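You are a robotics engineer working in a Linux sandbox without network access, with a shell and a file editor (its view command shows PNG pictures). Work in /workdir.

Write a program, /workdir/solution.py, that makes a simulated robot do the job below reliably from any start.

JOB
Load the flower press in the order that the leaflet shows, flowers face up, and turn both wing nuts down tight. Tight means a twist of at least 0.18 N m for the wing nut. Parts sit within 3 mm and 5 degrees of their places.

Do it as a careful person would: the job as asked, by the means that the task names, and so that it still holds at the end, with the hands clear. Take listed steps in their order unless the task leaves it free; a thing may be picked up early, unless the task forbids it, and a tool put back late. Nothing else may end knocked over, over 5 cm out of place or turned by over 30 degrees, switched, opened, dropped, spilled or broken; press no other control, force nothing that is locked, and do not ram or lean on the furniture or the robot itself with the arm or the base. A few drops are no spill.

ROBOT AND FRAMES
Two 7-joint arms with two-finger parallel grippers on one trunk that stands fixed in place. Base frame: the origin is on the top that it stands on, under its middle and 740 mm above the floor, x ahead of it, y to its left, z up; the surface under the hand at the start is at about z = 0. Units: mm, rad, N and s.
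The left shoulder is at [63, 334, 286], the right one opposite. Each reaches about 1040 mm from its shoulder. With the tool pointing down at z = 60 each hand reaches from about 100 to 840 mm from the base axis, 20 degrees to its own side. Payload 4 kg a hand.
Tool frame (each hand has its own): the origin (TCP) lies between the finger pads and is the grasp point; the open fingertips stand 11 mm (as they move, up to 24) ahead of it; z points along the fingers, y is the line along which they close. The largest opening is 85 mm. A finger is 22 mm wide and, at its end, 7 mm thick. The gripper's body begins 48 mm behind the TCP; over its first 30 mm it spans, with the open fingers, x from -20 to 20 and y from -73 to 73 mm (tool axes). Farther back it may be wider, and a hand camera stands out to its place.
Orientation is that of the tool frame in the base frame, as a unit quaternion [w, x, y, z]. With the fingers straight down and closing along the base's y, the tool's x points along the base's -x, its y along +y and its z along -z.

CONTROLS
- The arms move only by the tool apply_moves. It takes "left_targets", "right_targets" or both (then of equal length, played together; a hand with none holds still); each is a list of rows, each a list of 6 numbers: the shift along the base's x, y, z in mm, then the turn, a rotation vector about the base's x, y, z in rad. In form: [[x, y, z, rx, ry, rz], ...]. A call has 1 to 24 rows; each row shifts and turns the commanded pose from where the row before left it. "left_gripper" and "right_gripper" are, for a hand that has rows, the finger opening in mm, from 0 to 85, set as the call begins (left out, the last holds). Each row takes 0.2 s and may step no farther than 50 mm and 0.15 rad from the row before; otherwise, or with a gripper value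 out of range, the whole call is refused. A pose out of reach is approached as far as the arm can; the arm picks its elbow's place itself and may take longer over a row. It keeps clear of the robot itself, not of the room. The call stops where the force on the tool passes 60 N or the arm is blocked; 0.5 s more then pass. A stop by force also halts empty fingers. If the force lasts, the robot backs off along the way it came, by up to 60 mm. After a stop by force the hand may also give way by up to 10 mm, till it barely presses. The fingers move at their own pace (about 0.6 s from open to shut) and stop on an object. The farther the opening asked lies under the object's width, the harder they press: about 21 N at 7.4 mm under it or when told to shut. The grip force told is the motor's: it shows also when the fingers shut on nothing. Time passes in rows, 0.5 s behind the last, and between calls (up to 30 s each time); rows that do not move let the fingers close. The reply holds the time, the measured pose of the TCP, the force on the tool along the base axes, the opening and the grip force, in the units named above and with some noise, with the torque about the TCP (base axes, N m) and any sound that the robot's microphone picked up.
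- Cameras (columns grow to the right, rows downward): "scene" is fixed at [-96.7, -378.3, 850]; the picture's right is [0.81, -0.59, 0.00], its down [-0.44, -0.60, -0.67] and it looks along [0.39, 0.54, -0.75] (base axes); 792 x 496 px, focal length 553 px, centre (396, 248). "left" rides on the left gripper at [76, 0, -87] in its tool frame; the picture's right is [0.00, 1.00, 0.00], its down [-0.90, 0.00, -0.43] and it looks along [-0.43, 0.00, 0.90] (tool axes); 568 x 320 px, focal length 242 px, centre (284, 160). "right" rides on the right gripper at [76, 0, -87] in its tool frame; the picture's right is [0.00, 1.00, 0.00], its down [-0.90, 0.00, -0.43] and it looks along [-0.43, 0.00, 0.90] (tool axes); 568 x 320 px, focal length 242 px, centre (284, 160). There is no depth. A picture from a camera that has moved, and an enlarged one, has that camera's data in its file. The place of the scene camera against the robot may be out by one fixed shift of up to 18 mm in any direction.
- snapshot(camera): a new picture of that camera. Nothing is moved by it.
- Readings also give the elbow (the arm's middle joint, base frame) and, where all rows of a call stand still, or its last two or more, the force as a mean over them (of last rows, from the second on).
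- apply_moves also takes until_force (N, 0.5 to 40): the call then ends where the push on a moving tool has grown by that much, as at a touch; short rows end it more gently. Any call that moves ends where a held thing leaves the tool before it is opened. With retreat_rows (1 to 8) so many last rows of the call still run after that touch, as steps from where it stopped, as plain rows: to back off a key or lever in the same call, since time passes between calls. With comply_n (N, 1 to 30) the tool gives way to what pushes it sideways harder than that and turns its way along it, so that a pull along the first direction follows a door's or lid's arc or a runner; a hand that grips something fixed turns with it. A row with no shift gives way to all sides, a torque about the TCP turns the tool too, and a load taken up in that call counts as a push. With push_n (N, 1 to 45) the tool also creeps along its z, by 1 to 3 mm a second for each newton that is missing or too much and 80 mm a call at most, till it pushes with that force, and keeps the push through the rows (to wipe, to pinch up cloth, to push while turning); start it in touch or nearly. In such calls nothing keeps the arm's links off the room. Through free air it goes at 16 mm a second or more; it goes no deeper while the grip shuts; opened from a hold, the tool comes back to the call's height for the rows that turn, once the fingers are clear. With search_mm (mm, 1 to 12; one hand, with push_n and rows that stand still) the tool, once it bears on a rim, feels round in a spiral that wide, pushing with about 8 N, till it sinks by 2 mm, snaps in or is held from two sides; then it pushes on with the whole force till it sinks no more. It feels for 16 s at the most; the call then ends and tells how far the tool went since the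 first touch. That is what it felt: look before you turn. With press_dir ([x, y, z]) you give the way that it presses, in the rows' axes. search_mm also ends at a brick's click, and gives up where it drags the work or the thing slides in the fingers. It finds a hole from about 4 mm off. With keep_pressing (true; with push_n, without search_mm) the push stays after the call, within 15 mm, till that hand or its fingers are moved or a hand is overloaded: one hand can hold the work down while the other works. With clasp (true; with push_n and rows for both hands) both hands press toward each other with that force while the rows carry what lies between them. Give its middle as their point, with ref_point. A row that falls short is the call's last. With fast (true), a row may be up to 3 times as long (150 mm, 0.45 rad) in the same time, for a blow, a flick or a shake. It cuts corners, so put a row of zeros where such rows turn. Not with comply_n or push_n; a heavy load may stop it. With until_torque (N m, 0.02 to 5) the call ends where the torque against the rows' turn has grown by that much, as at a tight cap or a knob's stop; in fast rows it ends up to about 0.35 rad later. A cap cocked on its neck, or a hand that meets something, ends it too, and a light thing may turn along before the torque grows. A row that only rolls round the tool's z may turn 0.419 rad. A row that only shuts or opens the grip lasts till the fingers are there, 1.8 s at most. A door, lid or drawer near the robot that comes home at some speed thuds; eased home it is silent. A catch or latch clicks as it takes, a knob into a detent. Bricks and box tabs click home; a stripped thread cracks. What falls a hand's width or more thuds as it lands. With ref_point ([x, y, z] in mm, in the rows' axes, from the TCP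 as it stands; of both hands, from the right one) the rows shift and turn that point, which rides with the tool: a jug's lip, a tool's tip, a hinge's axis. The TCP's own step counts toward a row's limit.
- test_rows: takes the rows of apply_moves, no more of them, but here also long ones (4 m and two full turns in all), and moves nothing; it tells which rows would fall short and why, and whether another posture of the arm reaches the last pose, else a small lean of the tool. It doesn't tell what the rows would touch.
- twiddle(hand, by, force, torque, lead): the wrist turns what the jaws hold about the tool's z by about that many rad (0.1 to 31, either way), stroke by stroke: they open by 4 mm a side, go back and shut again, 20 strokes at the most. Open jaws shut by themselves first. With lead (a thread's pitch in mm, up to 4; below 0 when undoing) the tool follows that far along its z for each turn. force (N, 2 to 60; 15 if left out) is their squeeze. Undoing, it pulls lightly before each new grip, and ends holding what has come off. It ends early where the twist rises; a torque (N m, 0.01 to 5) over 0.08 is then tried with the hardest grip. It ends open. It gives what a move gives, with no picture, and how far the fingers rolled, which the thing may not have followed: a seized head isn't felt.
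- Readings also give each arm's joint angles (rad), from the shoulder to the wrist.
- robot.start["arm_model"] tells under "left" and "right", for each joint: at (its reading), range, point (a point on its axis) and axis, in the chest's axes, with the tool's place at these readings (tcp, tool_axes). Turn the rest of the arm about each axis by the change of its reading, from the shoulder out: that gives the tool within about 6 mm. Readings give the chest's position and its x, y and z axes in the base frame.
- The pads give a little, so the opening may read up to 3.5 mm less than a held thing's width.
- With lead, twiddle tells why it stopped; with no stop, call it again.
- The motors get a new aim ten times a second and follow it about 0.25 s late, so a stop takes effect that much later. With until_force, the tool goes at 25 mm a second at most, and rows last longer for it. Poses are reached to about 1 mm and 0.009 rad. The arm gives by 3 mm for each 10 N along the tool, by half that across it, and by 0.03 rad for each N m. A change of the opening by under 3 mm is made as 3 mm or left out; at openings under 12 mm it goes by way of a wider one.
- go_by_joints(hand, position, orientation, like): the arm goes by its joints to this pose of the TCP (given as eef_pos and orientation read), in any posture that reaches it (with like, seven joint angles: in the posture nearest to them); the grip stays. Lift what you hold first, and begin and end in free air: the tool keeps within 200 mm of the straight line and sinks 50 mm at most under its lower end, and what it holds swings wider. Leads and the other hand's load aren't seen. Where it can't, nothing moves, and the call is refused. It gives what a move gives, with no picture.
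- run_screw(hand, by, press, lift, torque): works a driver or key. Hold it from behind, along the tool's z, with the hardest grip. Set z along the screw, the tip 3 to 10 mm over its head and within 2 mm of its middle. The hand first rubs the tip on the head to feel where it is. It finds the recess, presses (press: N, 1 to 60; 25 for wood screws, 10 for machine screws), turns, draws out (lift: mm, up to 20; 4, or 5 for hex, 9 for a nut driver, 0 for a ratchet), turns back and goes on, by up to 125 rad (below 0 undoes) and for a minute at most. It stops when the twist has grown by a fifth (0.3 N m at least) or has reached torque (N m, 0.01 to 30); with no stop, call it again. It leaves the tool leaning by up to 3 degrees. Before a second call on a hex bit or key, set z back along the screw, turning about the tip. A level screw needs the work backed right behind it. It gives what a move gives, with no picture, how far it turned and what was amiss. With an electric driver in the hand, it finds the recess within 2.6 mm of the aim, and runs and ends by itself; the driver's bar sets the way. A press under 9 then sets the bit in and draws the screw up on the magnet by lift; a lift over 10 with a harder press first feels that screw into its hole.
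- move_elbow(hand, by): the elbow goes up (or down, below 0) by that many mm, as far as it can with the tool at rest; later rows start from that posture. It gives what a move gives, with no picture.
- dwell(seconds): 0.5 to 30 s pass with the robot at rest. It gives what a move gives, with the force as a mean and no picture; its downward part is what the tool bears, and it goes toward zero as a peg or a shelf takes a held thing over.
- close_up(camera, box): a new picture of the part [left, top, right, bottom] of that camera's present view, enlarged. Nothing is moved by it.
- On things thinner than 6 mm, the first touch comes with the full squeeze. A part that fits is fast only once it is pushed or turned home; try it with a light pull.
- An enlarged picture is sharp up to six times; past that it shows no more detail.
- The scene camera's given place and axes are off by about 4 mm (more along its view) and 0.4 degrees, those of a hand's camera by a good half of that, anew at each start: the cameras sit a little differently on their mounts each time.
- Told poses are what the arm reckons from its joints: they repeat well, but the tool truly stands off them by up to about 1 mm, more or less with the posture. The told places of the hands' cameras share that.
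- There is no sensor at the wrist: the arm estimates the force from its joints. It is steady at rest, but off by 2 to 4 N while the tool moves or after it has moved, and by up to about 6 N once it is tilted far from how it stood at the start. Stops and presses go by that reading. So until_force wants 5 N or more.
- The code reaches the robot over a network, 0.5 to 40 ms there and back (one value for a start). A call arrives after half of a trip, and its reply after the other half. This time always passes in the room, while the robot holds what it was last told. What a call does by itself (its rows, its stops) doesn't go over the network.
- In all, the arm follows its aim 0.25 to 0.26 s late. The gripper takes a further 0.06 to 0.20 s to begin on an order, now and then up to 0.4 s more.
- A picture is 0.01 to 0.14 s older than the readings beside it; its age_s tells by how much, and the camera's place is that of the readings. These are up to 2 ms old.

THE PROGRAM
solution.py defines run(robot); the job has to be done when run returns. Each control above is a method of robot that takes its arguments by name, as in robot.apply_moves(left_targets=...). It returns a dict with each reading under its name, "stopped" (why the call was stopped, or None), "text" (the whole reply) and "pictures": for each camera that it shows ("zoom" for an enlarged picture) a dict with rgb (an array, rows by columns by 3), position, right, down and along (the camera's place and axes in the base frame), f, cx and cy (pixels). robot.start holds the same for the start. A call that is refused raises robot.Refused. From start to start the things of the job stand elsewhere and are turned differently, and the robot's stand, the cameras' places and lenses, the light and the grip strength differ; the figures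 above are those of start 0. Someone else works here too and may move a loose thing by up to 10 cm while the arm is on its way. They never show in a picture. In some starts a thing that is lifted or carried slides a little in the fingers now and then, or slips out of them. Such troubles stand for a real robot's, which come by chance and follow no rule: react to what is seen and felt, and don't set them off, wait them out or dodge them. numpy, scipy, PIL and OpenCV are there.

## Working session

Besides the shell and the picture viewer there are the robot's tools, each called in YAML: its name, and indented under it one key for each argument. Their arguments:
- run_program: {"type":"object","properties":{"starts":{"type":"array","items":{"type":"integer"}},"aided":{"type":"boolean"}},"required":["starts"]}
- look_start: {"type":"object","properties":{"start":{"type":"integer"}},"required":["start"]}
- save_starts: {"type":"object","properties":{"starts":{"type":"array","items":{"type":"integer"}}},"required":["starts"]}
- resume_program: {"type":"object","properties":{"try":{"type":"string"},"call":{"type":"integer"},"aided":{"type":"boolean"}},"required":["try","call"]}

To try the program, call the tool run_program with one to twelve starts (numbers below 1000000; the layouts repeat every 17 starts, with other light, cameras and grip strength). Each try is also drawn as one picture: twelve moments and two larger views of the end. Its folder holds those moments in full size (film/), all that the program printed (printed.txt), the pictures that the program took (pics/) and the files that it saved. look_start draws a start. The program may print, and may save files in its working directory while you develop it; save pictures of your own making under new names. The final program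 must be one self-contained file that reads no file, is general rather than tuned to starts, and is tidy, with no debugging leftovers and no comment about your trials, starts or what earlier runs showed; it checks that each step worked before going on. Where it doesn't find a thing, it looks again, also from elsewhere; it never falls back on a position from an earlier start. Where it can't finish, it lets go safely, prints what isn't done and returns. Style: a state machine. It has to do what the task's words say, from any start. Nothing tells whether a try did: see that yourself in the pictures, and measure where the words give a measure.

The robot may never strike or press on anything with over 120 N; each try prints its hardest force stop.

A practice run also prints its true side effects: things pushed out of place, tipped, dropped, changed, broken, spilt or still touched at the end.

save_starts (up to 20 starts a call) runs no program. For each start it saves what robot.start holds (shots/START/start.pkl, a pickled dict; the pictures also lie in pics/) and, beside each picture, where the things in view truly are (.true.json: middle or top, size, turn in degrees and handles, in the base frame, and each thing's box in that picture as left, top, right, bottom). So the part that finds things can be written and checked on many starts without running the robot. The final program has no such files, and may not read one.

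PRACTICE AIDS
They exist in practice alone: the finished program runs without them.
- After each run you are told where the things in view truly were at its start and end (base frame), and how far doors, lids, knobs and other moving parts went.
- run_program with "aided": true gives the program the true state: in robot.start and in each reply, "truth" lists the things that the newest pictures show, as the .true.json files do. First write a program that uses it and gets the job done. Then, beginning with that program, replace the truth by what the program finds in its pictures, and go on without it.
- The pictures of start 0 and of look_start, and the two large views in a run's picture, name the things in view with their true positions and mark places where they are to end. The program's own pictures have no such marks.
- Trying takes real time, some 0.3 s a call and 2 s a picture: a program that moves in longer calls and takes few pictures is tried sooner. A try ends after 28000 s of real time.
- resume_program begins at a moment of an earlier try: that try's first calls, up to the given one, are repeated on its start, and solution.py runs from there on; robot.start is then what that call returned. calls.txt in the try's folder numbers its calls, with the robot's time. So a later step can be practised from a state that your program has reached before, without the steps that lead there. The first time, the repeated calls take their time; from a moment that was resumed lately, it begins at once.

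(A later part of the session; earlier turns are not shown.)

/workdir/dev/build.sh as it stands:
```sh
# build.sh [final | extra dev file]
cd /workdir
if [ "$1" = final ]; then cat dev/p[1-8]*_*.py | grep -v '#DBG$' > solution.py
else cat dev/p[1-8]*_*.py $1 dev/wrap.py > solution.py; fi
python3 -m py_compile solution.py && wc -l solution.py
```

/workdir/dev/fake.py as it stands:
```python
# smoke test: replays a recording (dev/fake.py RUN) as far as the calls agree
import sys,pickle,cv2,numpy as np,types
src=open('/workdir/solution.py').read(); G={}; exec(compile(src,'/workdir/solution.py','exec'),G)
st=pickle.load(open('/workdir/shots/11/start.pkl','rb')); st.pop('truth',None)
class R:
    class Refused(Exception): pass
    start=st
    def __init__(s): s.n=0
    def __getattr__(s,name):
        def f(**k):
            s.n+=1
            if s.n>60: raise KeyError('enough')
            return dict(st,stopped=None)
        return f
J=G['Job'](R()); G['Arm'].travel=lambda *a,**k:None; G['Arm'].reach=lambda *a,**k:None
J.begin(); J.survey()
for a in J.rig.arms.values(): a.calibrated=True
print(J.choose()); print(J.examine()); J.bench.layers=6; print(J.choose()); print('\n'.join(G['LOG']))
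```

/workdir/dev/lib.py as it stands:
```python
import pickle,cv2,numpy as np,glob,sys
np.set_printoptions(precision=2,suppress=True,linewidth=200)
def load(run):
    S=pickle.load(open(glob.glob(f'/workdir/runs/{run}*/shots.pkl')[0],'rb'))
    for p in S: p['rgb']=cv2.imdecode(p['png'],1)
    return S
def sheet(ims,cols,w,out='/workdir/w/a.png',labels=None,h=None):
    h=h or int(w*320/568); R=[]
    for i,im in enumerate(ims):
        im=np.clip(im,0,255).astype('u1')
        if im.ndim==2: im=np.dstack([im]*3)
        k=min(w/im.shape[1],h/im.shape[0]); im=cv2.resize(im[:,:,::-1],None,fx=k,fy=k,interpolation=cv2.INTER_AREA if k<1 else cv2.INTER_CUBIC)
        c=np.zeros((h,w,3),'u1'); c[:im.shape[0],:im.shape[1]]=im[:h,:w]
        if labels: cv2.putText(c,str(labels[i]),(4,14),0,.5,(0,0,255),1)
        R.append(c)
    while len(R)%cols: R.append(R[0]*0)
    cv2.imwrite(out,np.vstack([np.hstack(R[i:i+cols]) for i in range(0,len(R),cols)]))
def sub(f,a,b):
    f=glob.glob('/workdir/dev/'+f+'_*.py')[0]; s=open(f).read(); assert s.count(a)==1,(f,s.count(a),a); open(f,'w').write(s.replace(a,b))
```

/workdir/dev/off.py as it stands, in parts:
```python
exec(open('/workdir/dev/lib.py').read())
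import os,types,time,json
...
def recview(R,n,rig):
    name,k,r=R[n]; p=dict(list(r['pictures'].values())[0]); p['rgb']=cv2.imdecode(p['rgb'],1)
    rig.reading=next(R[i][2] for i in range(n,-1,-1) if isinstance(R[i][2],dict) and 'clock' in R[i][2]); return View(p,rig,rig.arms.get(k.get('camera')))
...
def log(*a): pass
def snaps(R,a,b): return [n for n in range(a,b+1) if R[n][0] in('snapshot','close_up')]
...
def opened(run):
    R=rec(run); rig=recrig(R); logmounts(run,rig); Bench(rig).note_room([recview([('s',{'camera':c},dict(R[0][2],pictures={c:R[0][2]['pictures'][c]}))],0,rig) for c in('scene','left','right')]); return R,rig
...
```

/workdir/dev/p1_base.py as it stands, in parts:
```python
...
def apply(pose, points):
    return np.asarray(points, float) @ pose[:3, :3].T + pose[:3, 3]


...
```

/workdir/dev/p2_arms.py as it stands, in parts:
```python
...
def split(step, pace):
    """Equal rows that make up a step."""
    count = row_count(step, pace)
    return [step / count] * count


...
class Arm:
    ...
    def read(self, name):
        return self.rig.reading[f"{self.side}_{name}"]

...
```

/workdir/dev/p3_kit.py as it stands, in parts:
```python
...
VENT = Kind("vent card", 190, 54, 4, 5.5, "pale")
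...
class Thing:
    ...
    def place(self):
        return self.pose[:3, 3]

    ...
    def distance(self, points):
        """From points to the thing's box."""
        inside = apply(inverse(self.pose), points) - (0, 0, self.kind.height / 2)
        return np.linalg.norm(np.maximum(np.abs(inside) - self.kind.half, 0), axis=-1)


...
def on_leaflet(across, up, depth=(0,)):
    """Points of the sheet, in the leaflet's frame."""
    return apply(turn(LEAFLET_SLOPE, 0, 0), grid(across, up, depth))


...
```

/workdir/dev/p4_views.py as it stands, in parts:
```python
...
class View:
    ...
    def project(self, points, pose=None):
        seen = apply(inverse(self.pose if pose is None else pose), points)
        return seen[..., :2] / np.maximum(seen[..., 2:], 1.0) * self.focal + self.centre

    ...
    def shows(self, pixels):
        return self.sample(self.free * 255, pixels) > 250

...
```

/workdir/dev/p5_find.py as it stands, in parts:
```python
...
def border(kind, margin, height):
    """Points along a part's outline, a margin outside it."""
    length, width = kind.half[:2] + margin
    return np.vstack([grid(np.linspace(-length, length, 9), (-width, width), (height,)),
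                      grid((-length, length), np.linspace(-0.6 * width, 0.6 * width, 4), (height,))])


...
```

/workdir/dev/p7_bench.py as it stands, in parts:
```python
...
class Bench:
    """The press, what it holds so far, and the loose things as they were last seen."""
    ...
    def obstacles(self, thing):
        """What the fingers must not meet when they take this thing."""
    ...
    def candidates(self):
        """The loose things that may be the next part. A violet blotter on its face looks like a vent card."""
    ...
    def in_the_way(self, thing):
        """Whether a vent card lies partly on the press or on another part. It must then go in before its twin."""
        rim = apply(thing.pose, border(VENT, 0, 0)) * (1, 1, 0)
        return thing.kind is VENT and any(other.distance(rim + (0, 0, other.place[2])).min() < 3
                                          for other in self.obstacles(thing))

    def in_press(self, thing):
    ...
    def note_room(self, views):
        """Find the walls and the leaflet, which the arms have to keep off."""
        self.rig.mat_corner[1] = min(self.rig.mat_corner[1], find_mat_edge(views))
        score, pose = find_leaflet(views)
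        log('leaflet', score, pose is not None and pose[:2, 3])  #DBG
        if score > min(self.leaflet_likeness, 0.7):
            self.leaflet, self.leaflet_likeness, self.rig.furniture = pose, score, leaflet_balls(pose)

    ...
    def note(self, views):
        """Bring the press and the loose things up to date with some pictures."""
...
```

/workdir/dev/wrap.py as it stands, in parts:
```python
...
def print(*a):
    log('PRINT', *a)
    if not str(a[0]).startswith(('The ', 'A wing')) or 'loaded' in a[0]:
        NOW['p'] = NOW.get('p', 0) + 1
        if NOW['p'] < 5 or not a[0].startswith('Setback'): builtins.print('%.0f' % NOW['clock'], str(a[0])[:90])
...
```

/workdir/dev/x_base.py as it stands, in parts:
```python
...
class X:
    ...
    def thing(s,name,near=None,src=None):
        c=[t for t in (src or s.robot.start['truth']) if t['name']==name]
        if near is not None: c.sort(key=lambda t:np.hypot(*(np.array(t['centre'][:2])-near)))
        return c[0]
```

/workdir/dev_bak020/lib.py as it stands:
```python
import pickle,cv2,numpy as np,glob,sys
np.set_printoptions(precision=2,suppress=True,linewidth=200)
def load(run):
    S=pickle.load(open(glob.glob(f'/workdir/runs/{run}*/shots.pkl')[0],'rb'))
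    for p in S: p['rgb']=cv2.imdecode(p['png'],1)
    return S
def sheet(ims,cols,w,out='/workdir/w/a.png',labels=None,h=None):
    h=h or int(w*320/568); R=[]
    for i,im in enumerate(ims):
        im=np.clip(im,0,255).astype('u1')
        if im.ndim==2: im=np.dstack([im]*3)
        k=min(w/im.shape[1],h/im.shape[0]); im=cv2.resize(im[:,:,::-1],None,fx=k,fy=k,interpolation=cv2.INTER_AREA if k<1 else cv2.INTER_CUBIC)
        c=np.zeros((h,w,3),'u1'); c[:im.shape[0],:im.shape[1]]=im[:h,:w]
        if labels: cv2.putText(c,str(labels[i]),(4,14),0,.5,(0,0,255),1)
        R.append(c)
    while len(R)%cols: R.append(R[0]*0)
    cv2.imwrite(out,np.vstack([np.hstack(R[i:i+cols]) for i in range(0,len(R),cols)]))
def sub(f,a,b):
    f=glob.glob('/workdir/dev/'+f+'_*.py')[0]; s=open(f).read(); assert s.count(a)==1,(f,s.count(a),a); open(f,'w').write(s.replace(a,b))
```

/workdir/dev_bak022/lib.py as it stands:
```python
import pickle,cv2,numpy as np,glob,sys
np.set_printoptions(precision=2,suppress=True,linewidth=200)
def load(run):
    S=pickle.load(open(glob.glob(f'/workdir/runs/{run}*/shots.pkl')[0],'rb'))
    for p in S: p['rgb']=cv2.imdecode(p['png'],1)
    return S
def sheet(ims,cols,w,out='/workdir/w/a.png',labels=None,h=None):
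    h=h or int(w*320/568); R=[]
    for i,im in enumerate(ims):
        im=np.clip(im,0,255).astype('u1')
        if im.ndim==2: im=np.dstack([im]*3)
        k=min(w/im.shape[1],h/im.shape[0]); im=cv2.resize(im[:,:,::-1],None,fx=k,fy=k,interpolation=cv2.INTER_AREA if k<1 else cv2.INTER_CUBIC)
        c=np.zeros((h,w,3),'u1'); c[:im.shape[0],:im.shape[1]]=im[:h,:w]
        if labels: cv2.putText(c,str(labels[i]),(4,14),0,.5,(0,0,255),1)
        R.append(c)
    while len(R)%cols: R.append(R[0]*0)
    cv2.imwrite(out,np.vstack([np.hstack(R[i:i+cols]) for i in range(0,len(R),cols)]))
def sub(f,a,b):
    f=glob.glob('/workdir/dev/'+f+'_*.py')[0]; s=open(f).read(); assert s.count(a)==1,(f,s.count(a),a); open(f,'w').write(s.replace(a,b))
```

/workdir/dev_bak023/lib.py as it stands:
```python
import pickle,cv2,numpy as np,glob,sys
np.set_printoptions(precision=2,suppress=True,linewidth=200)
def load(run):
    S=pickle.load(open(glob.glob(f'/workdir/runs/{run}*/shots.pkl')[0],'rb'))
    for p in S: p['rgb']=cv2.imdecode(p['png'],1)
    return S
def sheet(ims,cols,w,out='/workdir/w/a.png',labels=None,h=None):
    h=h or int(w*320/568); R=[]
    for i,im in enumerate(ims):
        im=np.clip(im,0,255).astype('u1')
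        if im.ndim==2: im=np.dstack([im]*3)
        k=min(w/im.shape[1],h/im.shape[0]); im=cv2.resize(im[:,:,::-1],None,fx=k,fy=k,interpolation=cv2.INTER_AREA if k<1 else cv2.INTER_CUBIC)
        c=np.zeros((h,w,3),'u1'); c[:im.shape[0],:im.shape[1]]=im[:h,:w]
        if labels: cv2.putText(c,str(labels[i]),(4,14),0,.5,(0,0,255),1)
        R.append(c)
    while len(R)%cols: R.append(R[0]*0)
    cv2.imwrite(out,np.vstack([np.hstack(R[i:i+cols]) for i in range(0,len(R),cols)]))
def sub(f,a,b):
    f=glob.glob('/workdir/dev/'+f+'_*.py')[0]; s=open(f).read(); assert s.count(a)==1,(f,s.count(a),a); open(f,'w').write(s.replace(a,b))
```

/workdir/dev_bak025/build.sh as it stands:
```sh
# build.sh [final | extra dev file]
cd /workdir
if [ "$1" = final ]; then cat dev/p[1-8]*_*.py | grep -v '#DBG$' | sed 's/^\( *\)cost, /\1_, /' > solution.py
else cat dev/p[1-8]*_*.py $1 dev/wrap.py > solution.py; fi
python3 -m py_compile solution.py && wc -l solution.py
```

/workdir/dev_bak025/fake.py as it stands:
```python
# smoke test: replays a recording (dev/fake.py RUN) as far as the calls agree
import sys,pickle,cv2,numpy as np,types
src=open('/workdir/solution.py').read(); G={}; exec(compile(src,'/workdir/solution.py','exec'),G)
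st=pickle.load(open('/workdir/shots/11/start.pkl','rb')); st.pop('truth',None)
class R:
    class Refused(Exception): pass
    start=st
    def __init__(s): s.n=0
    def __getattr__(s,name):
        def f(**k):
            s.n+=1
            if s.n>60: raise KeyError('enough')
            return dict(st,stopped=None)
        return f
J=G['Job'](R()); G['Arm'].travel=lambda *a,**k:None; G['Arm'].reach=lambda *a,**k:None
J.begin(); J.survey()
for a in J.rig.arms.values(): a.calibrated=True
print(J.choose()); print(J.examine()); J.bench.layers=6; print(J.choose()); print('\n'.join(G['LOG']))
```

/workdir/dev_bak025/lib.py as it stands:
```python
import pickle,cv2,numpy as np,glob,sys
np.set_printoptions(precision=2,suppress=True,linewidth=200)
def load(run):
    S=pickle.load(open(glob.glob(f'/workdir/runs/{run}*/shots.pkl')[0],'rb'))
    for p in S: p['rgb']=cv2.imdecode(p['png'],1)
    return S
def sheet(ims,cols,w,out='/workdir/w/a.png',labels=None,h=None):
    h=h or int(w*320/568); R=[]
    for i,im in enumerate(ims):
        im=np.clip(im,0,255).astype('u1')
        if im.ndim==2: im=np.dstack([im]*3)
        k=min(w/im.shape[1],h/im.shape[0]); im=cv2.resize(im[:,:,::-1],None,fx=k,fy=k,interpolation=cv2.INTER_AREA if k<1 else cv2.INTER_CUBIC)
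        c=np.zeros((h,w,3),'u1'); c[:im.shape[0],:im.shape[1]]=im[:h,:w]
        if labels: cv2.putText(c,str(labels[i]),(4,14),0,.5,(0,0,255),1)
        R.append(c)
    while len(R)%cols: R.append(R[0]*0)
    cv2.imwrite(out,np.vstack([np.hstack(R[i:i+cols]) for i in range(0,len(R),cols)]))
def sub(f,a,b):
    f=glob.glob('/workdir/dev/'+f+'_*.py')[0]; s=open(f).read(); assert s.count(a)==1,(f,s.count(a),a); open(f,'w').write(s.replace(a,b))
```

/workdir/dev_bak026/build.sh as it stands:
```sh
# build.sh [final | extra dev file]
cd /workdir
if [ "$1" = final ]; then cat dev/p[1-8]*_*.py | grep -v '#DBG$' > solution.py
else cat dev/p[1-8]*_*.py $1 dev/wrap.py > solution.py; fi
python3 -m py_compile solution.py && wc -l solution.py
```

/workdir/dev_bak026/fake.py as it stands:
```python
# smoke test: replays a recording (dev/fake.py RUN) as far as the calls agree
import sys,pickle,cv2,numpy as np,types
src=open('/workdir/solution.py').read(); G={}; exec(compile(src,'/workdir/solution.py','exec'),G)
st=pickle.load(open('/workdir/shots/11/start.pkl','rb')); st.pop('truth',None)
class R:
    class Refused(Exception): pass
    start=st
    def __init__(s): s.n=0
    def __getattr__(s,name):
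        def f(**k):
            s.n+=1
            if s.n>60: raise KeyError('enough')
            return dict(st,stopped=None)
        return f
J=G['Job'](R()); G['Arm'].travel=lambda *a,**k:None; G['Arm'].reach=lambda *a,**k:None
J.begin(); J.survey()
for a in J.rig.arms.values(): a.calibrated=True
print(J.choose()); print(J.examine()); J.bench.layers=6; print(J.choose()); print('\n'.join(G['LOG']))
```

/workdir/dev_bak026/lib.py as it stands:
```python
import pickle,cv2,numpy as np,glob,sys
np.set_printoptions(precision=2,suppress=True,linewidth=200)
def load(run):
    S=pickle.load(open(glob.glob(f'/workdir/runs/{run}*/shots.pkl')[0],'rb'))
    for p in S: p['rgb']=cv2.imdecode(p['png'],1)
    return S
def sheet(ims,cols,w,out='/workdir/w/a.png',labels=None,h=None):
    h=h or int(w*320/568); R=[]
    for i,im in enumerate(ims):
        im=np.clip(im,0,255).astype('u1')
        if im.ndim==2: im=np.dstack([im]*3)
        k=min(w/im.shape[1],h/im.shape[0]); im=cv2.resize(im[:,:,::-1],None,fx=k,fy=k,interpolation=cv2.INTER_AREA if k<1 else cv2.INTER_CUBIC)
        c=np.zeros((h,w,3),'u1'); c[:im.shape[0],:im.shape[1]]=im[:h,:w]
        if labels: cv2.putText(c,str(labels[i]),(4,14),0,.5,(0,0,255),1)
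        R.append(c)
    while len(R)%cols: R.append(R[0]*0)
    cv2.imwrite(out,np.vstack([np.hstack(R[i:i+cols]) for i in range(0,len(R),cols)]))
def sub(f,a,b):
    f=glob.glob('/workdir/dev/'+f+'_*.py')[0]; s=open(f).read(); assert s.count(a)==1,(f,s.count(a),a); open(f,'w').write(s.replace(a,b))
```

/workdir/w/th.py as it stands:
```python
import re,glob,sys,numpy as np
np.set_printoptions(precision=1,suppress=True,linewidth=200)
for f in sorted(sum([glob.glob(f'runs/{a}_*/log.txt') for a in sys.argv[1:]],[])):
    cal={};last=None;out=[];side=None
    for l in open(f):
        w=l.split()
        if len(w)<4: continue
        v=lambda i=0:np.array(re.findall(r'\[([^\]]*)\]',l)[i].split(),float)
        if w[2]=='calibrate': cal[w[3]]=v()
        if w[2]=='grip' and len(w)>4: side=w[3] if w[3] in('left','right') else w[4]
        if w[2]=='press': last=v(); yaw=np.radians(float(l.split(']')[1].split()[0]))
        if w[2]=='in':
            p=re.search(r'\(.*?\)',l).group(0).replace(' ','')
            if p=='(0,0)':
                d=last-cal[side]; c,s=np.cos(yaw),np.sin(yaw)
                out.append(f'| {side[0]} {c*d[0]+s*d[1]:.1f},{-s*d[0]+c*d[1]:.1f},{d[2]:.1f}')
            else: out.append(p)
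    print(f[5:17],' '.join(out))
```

```bash
cd /workdir && sed -i "s/if w\[2\]=='grip' and len(w)>4: side=.*/if w[2] in('grip','choose'): side=[x for x in w if x in('left','right')][0]/; s/d=last-cal\[side\]/d=last-cal.get(side,last)/" w/th.py && python3 w/th.py 027 026 023 022
```

```text
022_start17/ | r -0.6,-0.4,-0.1 | r -1.0,0.1,0.0 | l 0.5,-0.8,0.5 | r -0.3,-0.6,0.7 | r -0.8,-0.5,0.8 | r -0.7,-0.1,0.8
022_start19/ | r -0.4,0.1,-0.1 | r -0.5,0.2,0.1 | l -0.6,0.2,0.1 | r -0.0,-0.3,0.3 | r -0.2,-0.1,0.5 | r 0.3,-0.5,0.6
022_start20/ | r -0.0,0.1,0.1 | r -0.4,-0.1,-0.1 | l -1.2,0.0,0.2 | r -0.0,0.2,0.3 | r -0.4,-0.2,0.4 | r 0.3,-0.5,0.6
022_start21/ | r 0.1,0.4,-0.0 | r -0.4,-0.2,0.0 | r -0.7,-0.7,-0.1 | r 0.0,-0.8,0.3 | r -0.4,-1.1,0.6 | r -0.2,-0.6,0.7
022_start22/ | r -0.4,-0.1,0.3 | r -0.9,-0.1,0.3 | l -0.3,0.6,-0.1 | r -0.2,-0.3,0.6 | r -0.8,0.1,0.7 (2,0) (-2,0) | r -1.0,-0.6,0.8
022_start24/ | r -0.4,0.2,-0.2 | r -0.1,0.5,-0.4 | l -0.1,0.8,0.0 | l 0.4,0.2,0.4 | l 0.4,-0.0,0.6 | r 0.1,-0.3,0.7 (2,0) (-2,0) (0,1.6)
022_start26/ | r -1.2,-0.9,-1.1 | r -0.8,-0.4,-0.3 | l -1.0,-0.4,-0.1 | r -0.6,-1.4,0.2 | r -1.3,-0.5,0.3 | r -2.3,-1.1,0.5
022_start28/ | r -0.6,-0.3,0.0 (2,0) (-2,0) | r -1.6,-0.6,-0.2 | l -1.6,-0.3,0.2 | r -0.8,-0.4,0.3 | r -0.5,-0.5,0.5 | r -0.8,-0.5,0.6
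022_start29/ | r 0.1,-0.1,0.1 | r -0.4,-0.2,0.1 | l 0.3,0.0,0.2 | r 0.7,0.7,0.4 | r 0.7,0.4,0.6 | r 0.9,0.4,0.7
022_start31/ | r -0.0,-0.2,-0.1 | r 0.1,-0.2,-0.4 | l -0.2,-0.3,0.1 | l -0.1,-0.6,0.3 | r 0.1,-0.5,0.4 | r -0.1,-0.4,0.5
022_start32/ | r -0.2,0.5,0.1 | r -0.3,0.5,-0.4 | l -0.2,0.9,-0.3 | r -0.1,0.3,-0.2 | r -0.3,2.7,-0.4 | r -0.0,1.8,-0.3 (2,0) (-2,0)
022_start33/ | r 0.6,0.4,1.3 | r -0.1,0.3,0.5 | l 0.2,0.0,0.3 | r -0.0,0.0,0.4 | l -0.4,0.6,0.6 | r 0.1,0.9,0.7
023_start13/ | r -0.7,-0.8,-0.3 (2,0) (-2,0) (0,1.6) | r -0.1,0.6,-0.2 | l -0.7,1.0,-0.2 | l -0.4,0.8,0.1 | l -0.3,0.4,0.4 (2,0) (-2,0) | l -0.5,0.2,0.6
023_start17/ | r -0.2,-0.3,-0.1 | r -0.1,-0.8,-0.2 | l 0.5,-0.7,0.0 | r -0.1,-0.6,0.2 | r -0.7,-1.0,0.4 | r -0.3,-1.4,0.5
023_start33/ | r -0.2,-0.0,0.3 | r -0.8,0.1,0.7 | l -0.3,0.1,0.4 | r 0.4,-0.4,0.6 | l -0.4,0.0,0.7 | r 0.1,0.3,0.8
023_start34/ | r -0.5,-0.7,0.1 | r 0.2,-0.9,0.1 | l -0.0,-0.9,0.5 | r 0.5,-1.1,0.7 | r 0.0,-0.9,0.8 | r 0.2,-1.6,0.9
023_start49/ | r 0.1,0.5,0.2 | r -0.3,1.4,0.2 | l -0.3,2.0,-0.2 | r -0.5,2.3,0.1 (2,0) (-2,0) | r 0.1,2.3,0.2 | r -0.0,2.8,0.1 (2,0)
023_start51/ | r -0.1,0.4,-0.1 | r 0.3,-0.1,-0.2 | l 0.1,0.7,0.4 (2,0) (-2,0) (0,1.6) (0,-1.6) | r 0.8,0.2,0.6 | r 0.5,-0.3,0.6 | r 0.9,-0.6,0.7
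026_start127 | r 0.3,-0.5,-0.3 | r 0.8,-1.2,0.8 (2,0) (-2,0) (0,1.6) (0,-1.6) | r -0.5,-0.0,0.1 | r 0.2,-0.6,0.4 | r -0.1,-0.8,0.6 | r -0.5,-1.4,0.7
026_start128 | r -0.0,-0.6,0.1 | r -0.2,-0.6,0.2 | l -0.7,-0.4,-0.0 | r -0.4,-0.6,0.3 | r -0.5,-0.9,0.4 (2,0) (-2,0) | r -1.7,-1.4,0.6
026_start129 | r 0.2,0.9,-0.0 | r -0.6,0.3,0.3 | l -0.0,0.1,-0.0 | r 0.3,-0.6,0.2 | r -0.2,-0.2,0.3 | r 0.1,-0.2,0.5
026_start130 | r -0.2,0.2,0.2 | l -0.0,0.7,0.3 | l 0.2,-0.5,0.6 (2,0) (-2,0) | r 1.8,0.3,0.7 | r 2.2,0.0,0.7 | r 2.1,-0.0,0.8
026_start131 | r -1.0,-0.4,-0.1 | r -1.5,-0.6,-0.1 | l -0.9,0.4,-0.1 (2,0) | l -1.8,0.4,0.2 | r -2.6,-0.3,0.2 | r -2.2,-0.3,0.3
026_start132 | r -0.6,0.2,0.4 | r -0.1,0.6,-0.2 | l -0.9,-0.0,-0.1 | l -0.6,-0.9,0.1 | l -0.4,-1.1,0.3 | r 0.0,-1.0,0.5
026_start133 | r -0.8,-0.2,0.1 | r -0.6,-0.3,0.2 | l -0.4,-0.1,0.3 | l -0.4,-0.7,0.4 | r -0.2,-1.3,0.5 | r -0.1,-1.9,0.7
026_start134 | r -0.8,0.0,-0.1 (2,0) (-2,0) (0,1.6) (0,-1.6) | r -0.0,0.1,-0.4 | r -0.1,-0.5,-0.6 | l -0.0,0.6,-0.3 | r -0.6,2.2,0.1 | r -0.9,1.5,0.1 | r -0.5,1.9,0.1 (2,0) (-2,0) (0,1.6) (0,-1.6) | r -0.3,4.8,-0.0 (2,0) (-2,0) (0,1.6) (0,-1.6)
026_start135 | r -0.3,-0.0,0.2 | r -0.4,0.1,0.3 | l -0.6,-0.1,0.6 | l -0.7,0.0,0.9 | l -0.8,-1.9,-0.0 | r 0.5,-0.3,1.2
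026_start136 | r -0.5,0.9,-0.3 | r -0.3,0.3,0.0 | l -0.2,0.1,0.4 (2,0) (-2,0) (0,1.6) (0,-1.6) | r -0.5,-0.0,0.4 (2,0) (-2,0) (0,1.6) (0,-1.6) | r -1.0,0.4,0.5 | r -0.1,0.3,0.5
026_start137 | r -0.3,0.6,0.3 | r 6.0,-0.1,0.2 | l 5.6,-0.3,0.1 | r 6.4,-0.3,0.3 | r 6.0,-1.0,0.5 | r 6.3,-1.0,0.5
026_start138 | r -0.2,-0.7,0.2 | r -0.6,-1.3,0.1 | l -0.5,-1.4,0.3 | l -1.0,-1.5,0.6 | r -1.3,-1.3,0.7 | r -0.4,-1.8,0.8
027_start139 | r 0.2,-0.1,0.0 | r -0.3,0.1,0.4 | l -0.7,-0.1,-0.1 | r -0.1,-0.4,0.2 | r -0.5,-0.2,0.4 | r -0.2,-0.7,0.6
027_start140 | r -0.5,-0.6,0.4 | r -0.4,-1.2,0.2 | l -0.9,-1.5,0.4 | r -0.9,-1.6,0.7 (2,0) (-2,0) (0,1.6) (0,-1.6) | l -3.2,-2.6,0.9 (2,0) (-2,0) (0,1.6) | r -2.6,-2.8,1.1 (2,0) (-2,0) (0,1.6) | r -2.9,-2.7,1.1
027_start141 | r -0.3,-0.0,-0.3 | r -1.2,0.1,0.1 | l -0.7,-0.9,1.7 | r -0.7,0.5,1.7 | r -1.3,0.6,1.6 | r -0.6,-0.2,1.7
027_start142 | r -0.2,-0.3,0.2 | r -0.4,-0.7,-0.3 | l -1.1,-0.8,0.1 | l -1.2,-1.3,0.5 | l -0.8,-1.5,0.7 | r -0.9,-1.3,0.8
027_start143 | r -0.5,-0.6,-0.2 | r -0.2,-0.6,0.1 | l 0.6,-1.2,0.4 | l 0.4,-0.5,0.7 | l 0.6,-1.1,0.8 | r -0.2,-2.3,0.0 (2,0) (-2,0) (0,1.6)
027_start144 | r -0.7,-0.1,-0.1 | r -0.6,-0.2,-0.0 | l -0.5,0.4,0.1 | r -0.4,-0.3,0.3
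027_start145 | r -0.4,0.1,-0.4 | r -0.8,0.1,0.1 | l -0.7,-0.1,0.1 (2,0) (-2,0) (0,1.6) | r -0.5,-0.6,0.4 | r -0.6,-0.7,0.5 | r -0.5,-0.4,0.6
027_start146 | r -0.5,0.1,-0.2 | r -0.2,-0.2,-0.1 | l -0.9,-0.2,0.2 (2,0) | r -0.4,-0.5,0.3 | r 0.0,-0.8,0.6 | r 0.1,-0.3,0.7
027_start147 | r -0.7,0.0,-0.2 | r -0.2,-0.1,-0.6 | l 0.0,-0.9,0.2 | r 0.2,-1.3,0.4 | r 0.5,-1.4,0.6 | r 0.5,-1.6,0.7
027_start148 | r 0.1,0.1,0.5 | r -0.6,0.1,-0.1 | l 0.3,-0.2,0.1 | r 0.9,-0.6,0.4 | r 0.6,-0.6,0.5 (2,0) (-2,0) | r 0.2,-0.6,0.7
027_start149 | r -0.5,-0.1,0.2 | r -0.8,-0.1,0.0 | l -0.1,-0.2,0.1 | l -0.0,-0.4,0.3 (2,0) (-2,0) | l -0.6,-0.7,0.5 | r -0.3,-1.8,0.7
027_start150 | r -0.7,0.4,0.0 | r -0.6,-0.3,0.2 | l -0.5,0.0,0.3 | l -0.4,-0.9,0.6 | r -0.3,-0.5,0.8 | r -0.3,-0.8,0.8
```

```bash
cd /workdir && grep -v STATE runs/026_start134/log.txt | grep -A75 "choose top board" | cut -c1-170 | grep -v STOP | head -90
```

```text
 418  503 choose top board [ 450.86 -165.65   10.  ] True 1.79 right top board -12 0 0.35 72
 425  512 measure top board 0.99 0.14 [ 448.68 -168.29   12.  ] [67.29  0.  ] True
 425  512 grip 1.87 right top board -24 0 0.20 72
 428  514 measure top board 0.95 0.13 [ 448.9  -168.31   12.  ] [67.15  0.  ] True
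 430  516 down -0.05 0.77
 431  518 closed 58.00
 433  519 hold 0.89 1.51 2.00 [-1.41 -1.05  1.46  0.    0.    0.01]
 436  522 hold 0.86 0.49 0.53 [-0.07  0.02 -0.24  0.   -0.   -0.  ]
 438  524 hold 0.91 0.49 0.49 [-0.41 -0.05 -0.16  0.   -0.    0.  ]
 438  524 press 1.00 0.48 [122.57  56.91   0.06] 139.20 False False
 441  526 hold 0.88 0.47 0.32 [-0.43  0.   -0.14  0.    0.    0.  ]
 446  530 in (0, 0) 2.25 [ 0.6  -0.32 51.63 -0.26 -1.06  0.15] [0.0, 0.6, 4.7]
 447  530 hold 0.86 0.57 9.08 [-0.27  0.04  2.17 -0.   -0.07  0.  ]
 453  536 in (2, 0) 10.96 [ 0.53 -0.17 59.96  0.09 -0.02 -0.11] [-0.4, 1.5, 3.2]
 454  536 hold 0.86 0.49 0.19 [-0.22 -0.   -0.13 -0.   -0.    0.  ]
 460  540 in (-2, 0) 10.72 [ 0.27 -0.23 59.82 -0.22 -0.31  0.05] [-0.9, 2.5, 0.4]
 461  540 hold 0.88 0.49 0.17 [-0.12 -0.    0.07  0.    0.   -0.  ]
 467  546 in (0, 1.6) 1.61 [-0.27  0.15 50.65  0.13 -0.13 -0.11] [-0.9, 0.3, 0.6]
 468  546 hold 0.86 0.60 11.60 [-0.66 -0.05  2.38 -0.   -0.09 -0.  ]
 474  550 in (0, -1.6) 9.44 [ 0.25 -0.73 58.42  0.24  0.05 -0.3 ] [-0.3, 1.0, -1.1]
 475  550 hold 0.86 0.49 12.13 [-0.43 -0.02 -2.1   0.    0.1  -0.  ]
 487  569 press 0.91 0.46 [123.    56.71   0.09] 138.86 False False
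 496  585 hold 0.90 0.23 39.52 [ -1.9    0.18 -13.1   -0.     0.26   0.  ]
 498  586 hold 0.90 0.26 0.29 [-0.06 -0.06 -0.02  0.   -0.    0.  ]
 498  586 press 0.98 0.46 [120.4   54.97  -0.03] 137.92 False False
 501  590 hold 0.90 0.27 0.09 [ 0.04 -0.01  0.07  0.   -0.    0.  ]
 506  594 in (0, 0) 10.85 [ 0.4   0.25 60.09 -0.14 -0.56 -0.15] [0.0, 0.2, 5.2]
 507  594 hold 0.90 0.29 2.83 [-0.99 -0.46  1.76 -0.    0.01  0.  ]
 511  597 in (2, 0) 13.04 [-0.43 -0.33 62.22  0.59 -0.48  0.06] [-0.5, 2.6, 1.6]
 512  597 hold 0.86 0.29 2.69 [ 1.02  0.52 -2.29  0.    0.   -0.  ]
 518  603 in (-2, 0) 10.78 [ 0.64 -0.31 59.89  0.19 -0.27  0.49] [-0.7, 0.3, 3.8]
 519  603 hold 0.81 0.28 1.79 [-0.22 -0.21  0.74  0.    0.01  0.  ]
 525  608 in (0, 1.6) 11.75 [ 0.1   0.51 60.7   0.17  0.11  0.09] [0.5, 1.9, 2.5]
 526  608 hold 0.88 0.28 0.96 [ 0.2   0.22 -0.86  0.    0.   -0.  ]
 532  612 in (0, -1.6) 0.53 [-0.49 -0.76 49.47  0.05  0.13 -0.14] [-1.4, 1.2, 1.4]
 533  612 hold 0.83 0.32 3.86 [-0.26 -0.42  1.62  0.    0.02  0.01]
 534  613 seat 0.80 -0.77 [-1.1, 0.7, 4.3]
 537  616 press 0.00 1.00 [120.4   54.97  -0.03] 137.92 False False
 537  616 inspect 0.94 True [ 1.28  1.34  0.71 -0.    0.   -0.  ]
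 537  616 PRINT The top board is in the press.
 537  616 choose wing nut [261.63  60.26   0.  ] True 0.38 right wing nut 0 2.75 0 40
 543  620 measure wing nut 0.89 0.00 [264.4   60.29   0.  ] [141.59   0.  ] True
 543  620 grip 0.42 right wing nut 0 2.75 0 40
 546  623 measure wing nut 0.89 0.00 [264.52  60.03   0.  ] [141.45   0.  ] True
 550  628 down -0.41 1.08
 552  631 flange 29.30 25.50 18.40 [-0.9, 1.4, 2.4]
 553  632 closed 14.80
 555  634 nut hold 0.95 [-0.15  0.94 26.1   1.  ]
 555  634 hold 0.95 0.00 1.27 [ 0.75  1.12  0.   -0.   -0.    0.01]
 555  634 GOT NUT 1
 559  640 DROP 0 [178.72  83.75  40.83] [-24.   -60.45  40.86]
 561  642 PRINT Setback: dropped on purpose
 572  655 leaflet 0.84 [526.5 175. ]
 572  655 survey [120.4   54.97  -0.03] ('wing', [181.0, 76.0], 1.0, True) ('wing', [205.0, 123.0], 0.89, True)
 572  655 choose wing nut [205.04 123.09   0.  ] True 0.80 right wing nut 0 -0.39 0 40
 579  663 measure wing nut 0.89 0.00 [202.73 124.58   0.  ] [107.15   0.  ] True
 579  663 grip 0.56 right wing nut 0 2.75 0 40
 584  670 measure wing nut 0.85 0.00 [202.85 124.31   0.  ] [107.01   0.  ] True
 586  673 down 0.09 1.10
 588  676 flange 29.40 25.60 18.40 [0.4, 2.0, 1.8]
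 589  677 closed 14.80
 591  678 nut hold 0.82 [-0.89  0.82 26.39  1.  ]
 591  678 hold 0.82 0.00 0.92 [ 0.88  0.81  0.   -0.   -0.   -0.01]
 591  678 GOT NUT 2
 595  684 DROP 1 [139.24  24.61  75.97] [-34.33   9.91  76.  ]
 597  686 PRINT Setback: dropped on purpose
```

```bash
cd /workdir && cat > w/itw.py <<'E'
exec(open('dev/off.py').read())
import re
def survey_at(run,n):
    R,rig=opened(run); b=Bench(rig)
    V=[recview(R,i,rig) for i in snaps(R,n-2,n)]
    b.note_room(V); b.note(V)
    if b.press is None: return 'no press'
    return [(t.place[:2].round().tolist(),round(float(t.likeness),2),bool(b.in_the_way(t))) for t in b.loose if t.kind is VENT],len(b.candidates())
print(survey_at('027_start144',98))
for run in sorted(glob.glob('runs/027_*')+glob.glob('runs/026_*')):
    n=next(int(l.split()[0]) for l in open(run+'/log.txt') if ' survey [' in l or ' survey False' in l)
    print(run,survey_at(os.path.basename(run),n))
E
python3 w/itw.py
```

```text
no press
runs/026_start127 ([([252.0, 258.0], 1.0, False), ([415.0, -332.0], 1.0, False)], 2)
runs/026_start128 ([([320.0, 383.0], 1.0, False), ([405.0, -207.0], 1.0, False)], 2)
runs/026_start129 ([([276.0, 449.0], 1.0, False), ([359.0, -161.0], 1.0, False)], 2)
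runs/026_start130 ([([292.0, 261.0], 1.0, False), ([405.0, -275.0], 1.0, False)], 2)
runs/026_start131 ([([273.0, 413.0], 1.0, False), ([448.0, -141.0], 1.0, True)], 1)
runs/026_start132 ([([317.0, 381.0], 1.0, False), ([251.0, -211.0], 1.0, False)], 2)
runs/026_start133 ([([278.0, 449.0], 1.0, False), ([309.0, -157.0], 1.0, False)], 2)
runs/026_start134 ([([288.0, 426.0], 1.0, False), ([373.0, -156.0], 1.0, False)], 2)
runs/026_start135 ([([309.0, 437.0], 1.0, False), ([425.0, -120.0], 1.0, False), ([542.0, 411.0], 0.72, True), ([486.0, 331.0], 0.65, True)], 2)
runs/026_start136 ([([249.0, 436.0], 1.0, False), ([383.0, -126.0], 1.0, True)], 1)
runs/026_start137 ([([317.0, 386.0], 1.0, False), ([427.0, -189.0], 1.0, False), ([355.0, -179.0], 0.42, True)], 3)
runs/026_start138 ([([262.0, 440.0], 1.0, False), ([424.0, -113.0], 1.0, False)], 2)
runs/027_start139 ([([308.0, 381.0], 1.0, False), ([447.0, -205.0], 1.0, False)], 2)
runs/027_start140 ([([254.0, 238.0], 1.0, False), ([421.0, -335.0], 1.0, True)], 1)
runs/027_start141 ([([285.0, 455.0], 1.0, False), ([402.0, -135.0], 1.0, False)], 2)
runs/027_start142 ([([334.0, 389.0], 1.0, False), ([255.0, -182.0], 1.0, False)], 2)
runs/027_start143 ([([341.0, 385.0], 1.0, False), ([357.0, -238.0], 1.0, False)], 2)
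runs/027_start144 ([([258.0, 257.0], 1.0, False), ([416.0, -332.0], 1.0, False)], 2)
runs/027_start145 ([([321.0, 383.0], 1.0, False), ([406.0, -207.0], 1.0, False)], 2)
runs/027_start146 ([([278.0, 450.0], 1.0, False), ([360.0, -159.0], 1.0, False), ([417.0, -91.0], 0.45, True)], 3)
runs/027_start147 ([([291.0, 261.0], 1.0, False), ([407.0, -273.0], 1.0, False)], 2)
runs/027_start148 ([([272.0, 412.0], 1.0, False), ([449.0, -144.0], 1.0, True)], 1)
runs/027_start149 ([([315.0, 381.0], 1.0, False), ([253.0, -214.0], 1.0, False)], 2)
runs/027_start150 ([([277.0, 449.0], 1.0, False), ([308.0, -156.0], 1.0, False)], 2)
```

```bash
cd /workdir && python3 - <<'E'
exec(open('dev/lib.py').read())
sub('p7','''        rim = apply(thing.pose, border(VENT, 0, 0)) * (1, 1, 0)
        return thing.kind is VENT and any(other.distance(rim + (0, 0, other.place[2])).min() < 3
                                          for other in self.obstacles(thing))
''','''        rim = apply(thing.pose, border(VENT, -8, 0)) * (1, 1, 0)
        gaps = [other.distance(rim + (0, 0, other.place[2])).min() for other in self.obstacles(thing)]
        return thing.kind is VENT and thing.likeness > 0.75 and min(gaps) < 0.5
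''')
E
sed -i 's/    b.note_room(V); b.note(V)/    if n==98: b.press,b.press_known=flat_pose(376.6,-30.1,0,1.765),True\n    b.note_room(V); b.note(V)/' w/itw.py; python3 w/itw.py
```

```text
([([258.0, 257.0], 1.0, False), ([368.0, -143.0], 1.0, True)], 1)
runs/026_start127 ([([252.0, 258.0], 1.0, False), ([415.0, -332.0], 1.0, False)], 2)
runs/026_start128 ([([320.0, 383.0], 1.0, False), ([405.0, -207.0], 1.0, False)], 2)
runs/026_start129 ([([276.0, 449.0], 1.0, False), ([359.0, -161.0], 1.0, False)], 2)
runs/026_start130 ([([292.0, 261.0], 1.0, False), ([405.0, -275.0], 1.0, False)], 2)
runs/026_start131 ([([273.0, 413.0], 1.0, False), ([448.0, -141.0], 1.0, False)], 2)
runs/026_start132 ([([317.0, 381.0], 1.0, False), ([251.0, -211.0], 1.0, False)], 2)
runs/026_start133 ([([278.0, 449.0], 1.0, False), ([309.0, -157.0], 1.0, False)], 2)
runs/026_start134 ([([288.0, 426.0], 1.0, False), ([373.0, -156.0], 1.0, False)], 2)
runs/026_start135 ([([309.0, 437.0], 1.0, False), ([425.0, -120.0], 1.0, False), ([542.0, 411.0], 0.72, False), ([486.0, 331.0], 0.65, False)], 4)
runs/026_start136 ([([249.0, 436.0], 1.0, False), ([383.0, -126.0], 1.0, False)], 2)
runs/026_start137 ([([317.0, 386.0], 1.0, False), ([427.0, -189.0], 1.0, False), ([355.0, -179.0], 0.42, False)], 3)
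runs/026_start138 ([([262.0, 440.0], 1.0, False), ([424.0, -113.0], 1.0, False)], 2)
runs/027_start139 ([([308.0, 381.0], 1.0, False), ([447.0, -205.0], 1.0, False)], 2)
runs/027_start140 ([([254.0, 238.0], 1.0, False), ([421.0, -335.0], 1.0, False)], 2)
runs/027_start141 ([([285.0, 455.0], 1.0, False), ([402.0, -135.0], 1.0, False)], 2)
runs/027_start142 ([([334.0, 389.0], 1.0, False), ([255.0, -182.0], 1.0, False)], 2)
runs/027_start143 ([([341.0, 385.0], 1.0, False), ([357.0, -238.0], 1.0, False)], 2)
runs/027_start144 ([([258.0, 257.0], 1.0, False), ([416.0, -332.0], 1.0, False)], 2)
runs/027_start145 ([([321.0, 383.0], 1.0, False), ([406.0, -207.0], 1.0, False)], 2)
runs/027_start146 ([([278.0, 450.0], 1.0, False), ([360.0, -159.0], 1.0, False), ([417.0, -91.0], 0.45, False)], 3)
runs/027_start147 ([([291.0, 261.0], 1.0, False), ([407.0, -273.0], 1.0, False)], 2)
runs/027_start148 ([([272.0, 412.0], 1.0, False), ([449.0, -144.0], 1.0, False)], 2)
runs/027_start149 ([([315.0, 381.0], 1.0, False), ([253.0, -214.0], 1.0, False)], 2)
runs/027_start150 ([([277.0, 449.0], 1.0, False), ([308.0, -156.0], 1.0, False)], 2)
```

```bash
cd /workdir && cat > w/lf.py <<'E'
exec(open('dev/off.py').read())
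ims=[];L=[]
for run in sorted(glob.glob('runs/027_*')):
    run=os.path.basename(run); R,rig=opened(run); b=Bench(rig)
    n=next(int(l.split()[0]) for l in open('runs/'+run+'/log.txt') if ' survey [' in l or ' survey False' in l)
    V=[recview(R,i,rig) for i in snaps(R,n-2,n)]; b.note_room(V)
    P=apply(b.leaflet,on_leaflet(np.linspace(-220,220,440),np.linspace(305,-5,310))).reshape(440,310,3).transpose(1,0,2)
    best=None
    for v in V+[recview(R,i,rig) for i in snaps(R,n,n+120)]:
        u=v.project(P.reshape(-1,3)).reshape(310,440,2).astype('f4'); s=v.shows(u).mean()*np.sqrt(abs(np.cross(u[155,230]-u[155,210],u[165,220]-u[145,220])))**.3
        if best is None or s>best[0]: best=s,cv2.remap(v.rgb,u[...,0],u[...,1],cv2.INTER_CUBIC)
    ims.append(best[1]); L.append(run[-3:])
sheet(ims,4,440,labels=L,h=310)
E
python3 w/lf.py 2>&1 | grep -v Deprec | tail -3
```

```text
  u=v.project(P.reshape(-1,3)).reshape(310,440,2).astype('f4'); s=v.shows(u).mean()*np.sqrt(abs(np.cross(u[155,230]-u[155,210],u[165,220]-u[145,220])))**.3
```

View /workdir/w/a.png

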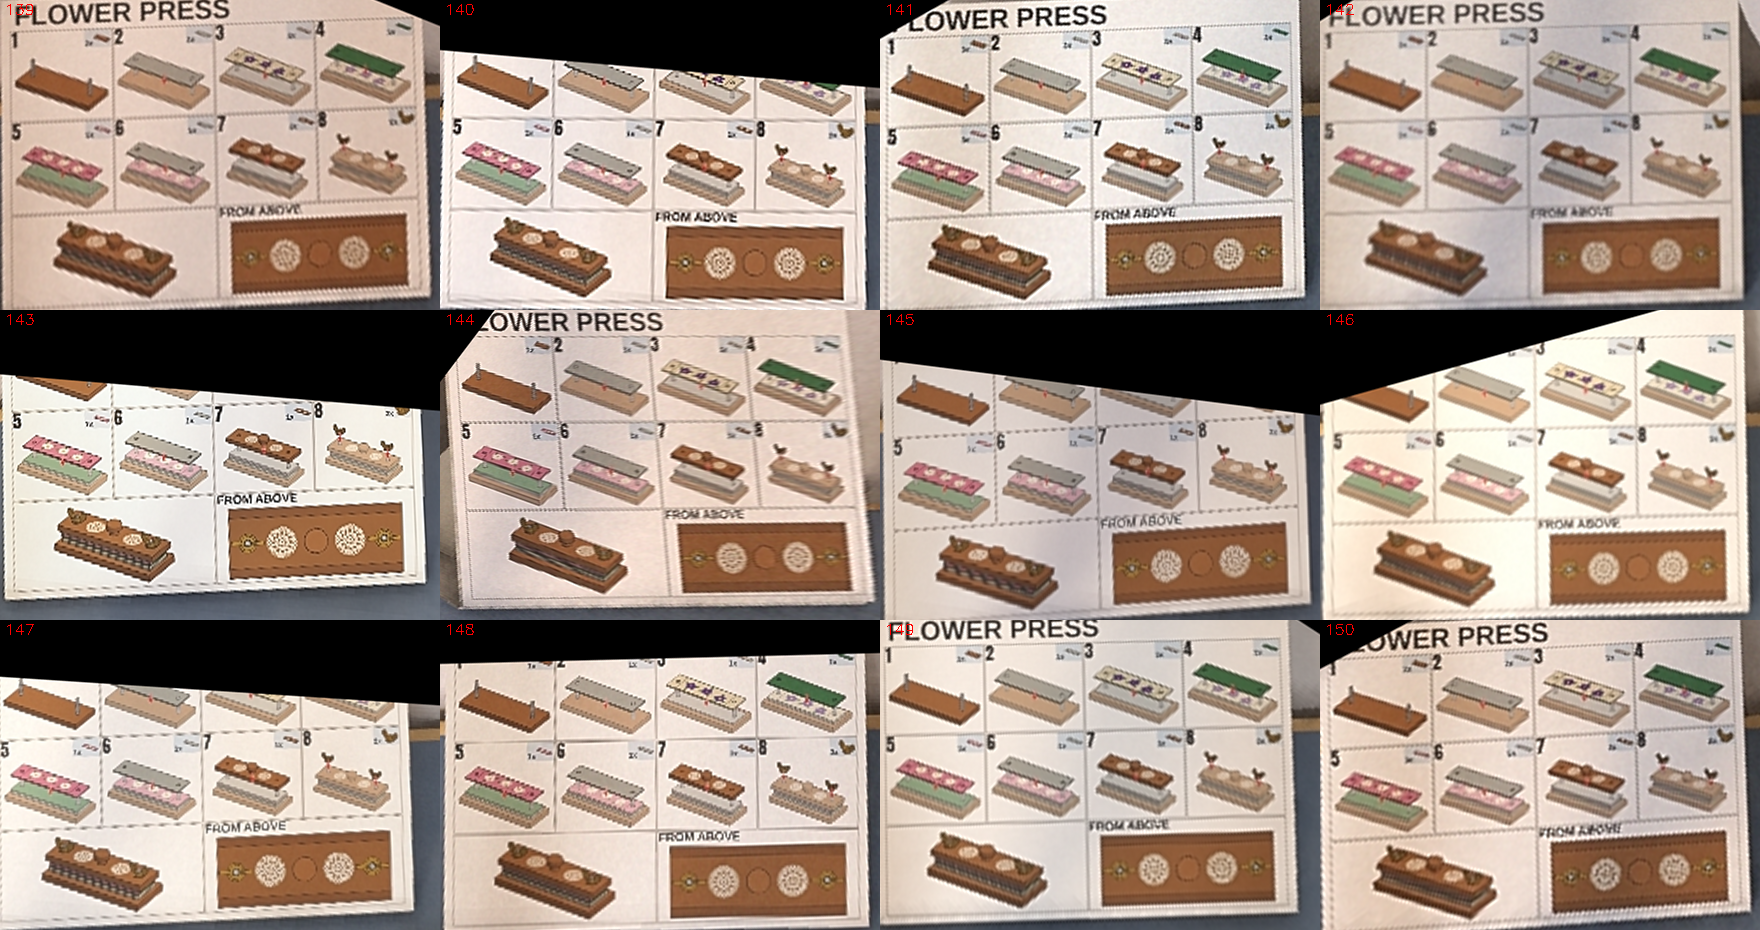

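```bash
cd /workdir && sh dev/build.sh && python3 dev/fake.py | tail -3; rm -rf dev_bak030; cp -r dev dev_bak030
```

```text
2216 solution.py
   0    0 measure vent card 0.99 0.41 [ 407.25 -274.11   15.72] [103.56   0.28] True
   0    0 grip right vent card 0 0 0 68
   0    0 choose wing nut [167.69 121.83   0.  ] True 0.85 right wing nut 0 2.75 0 40
```

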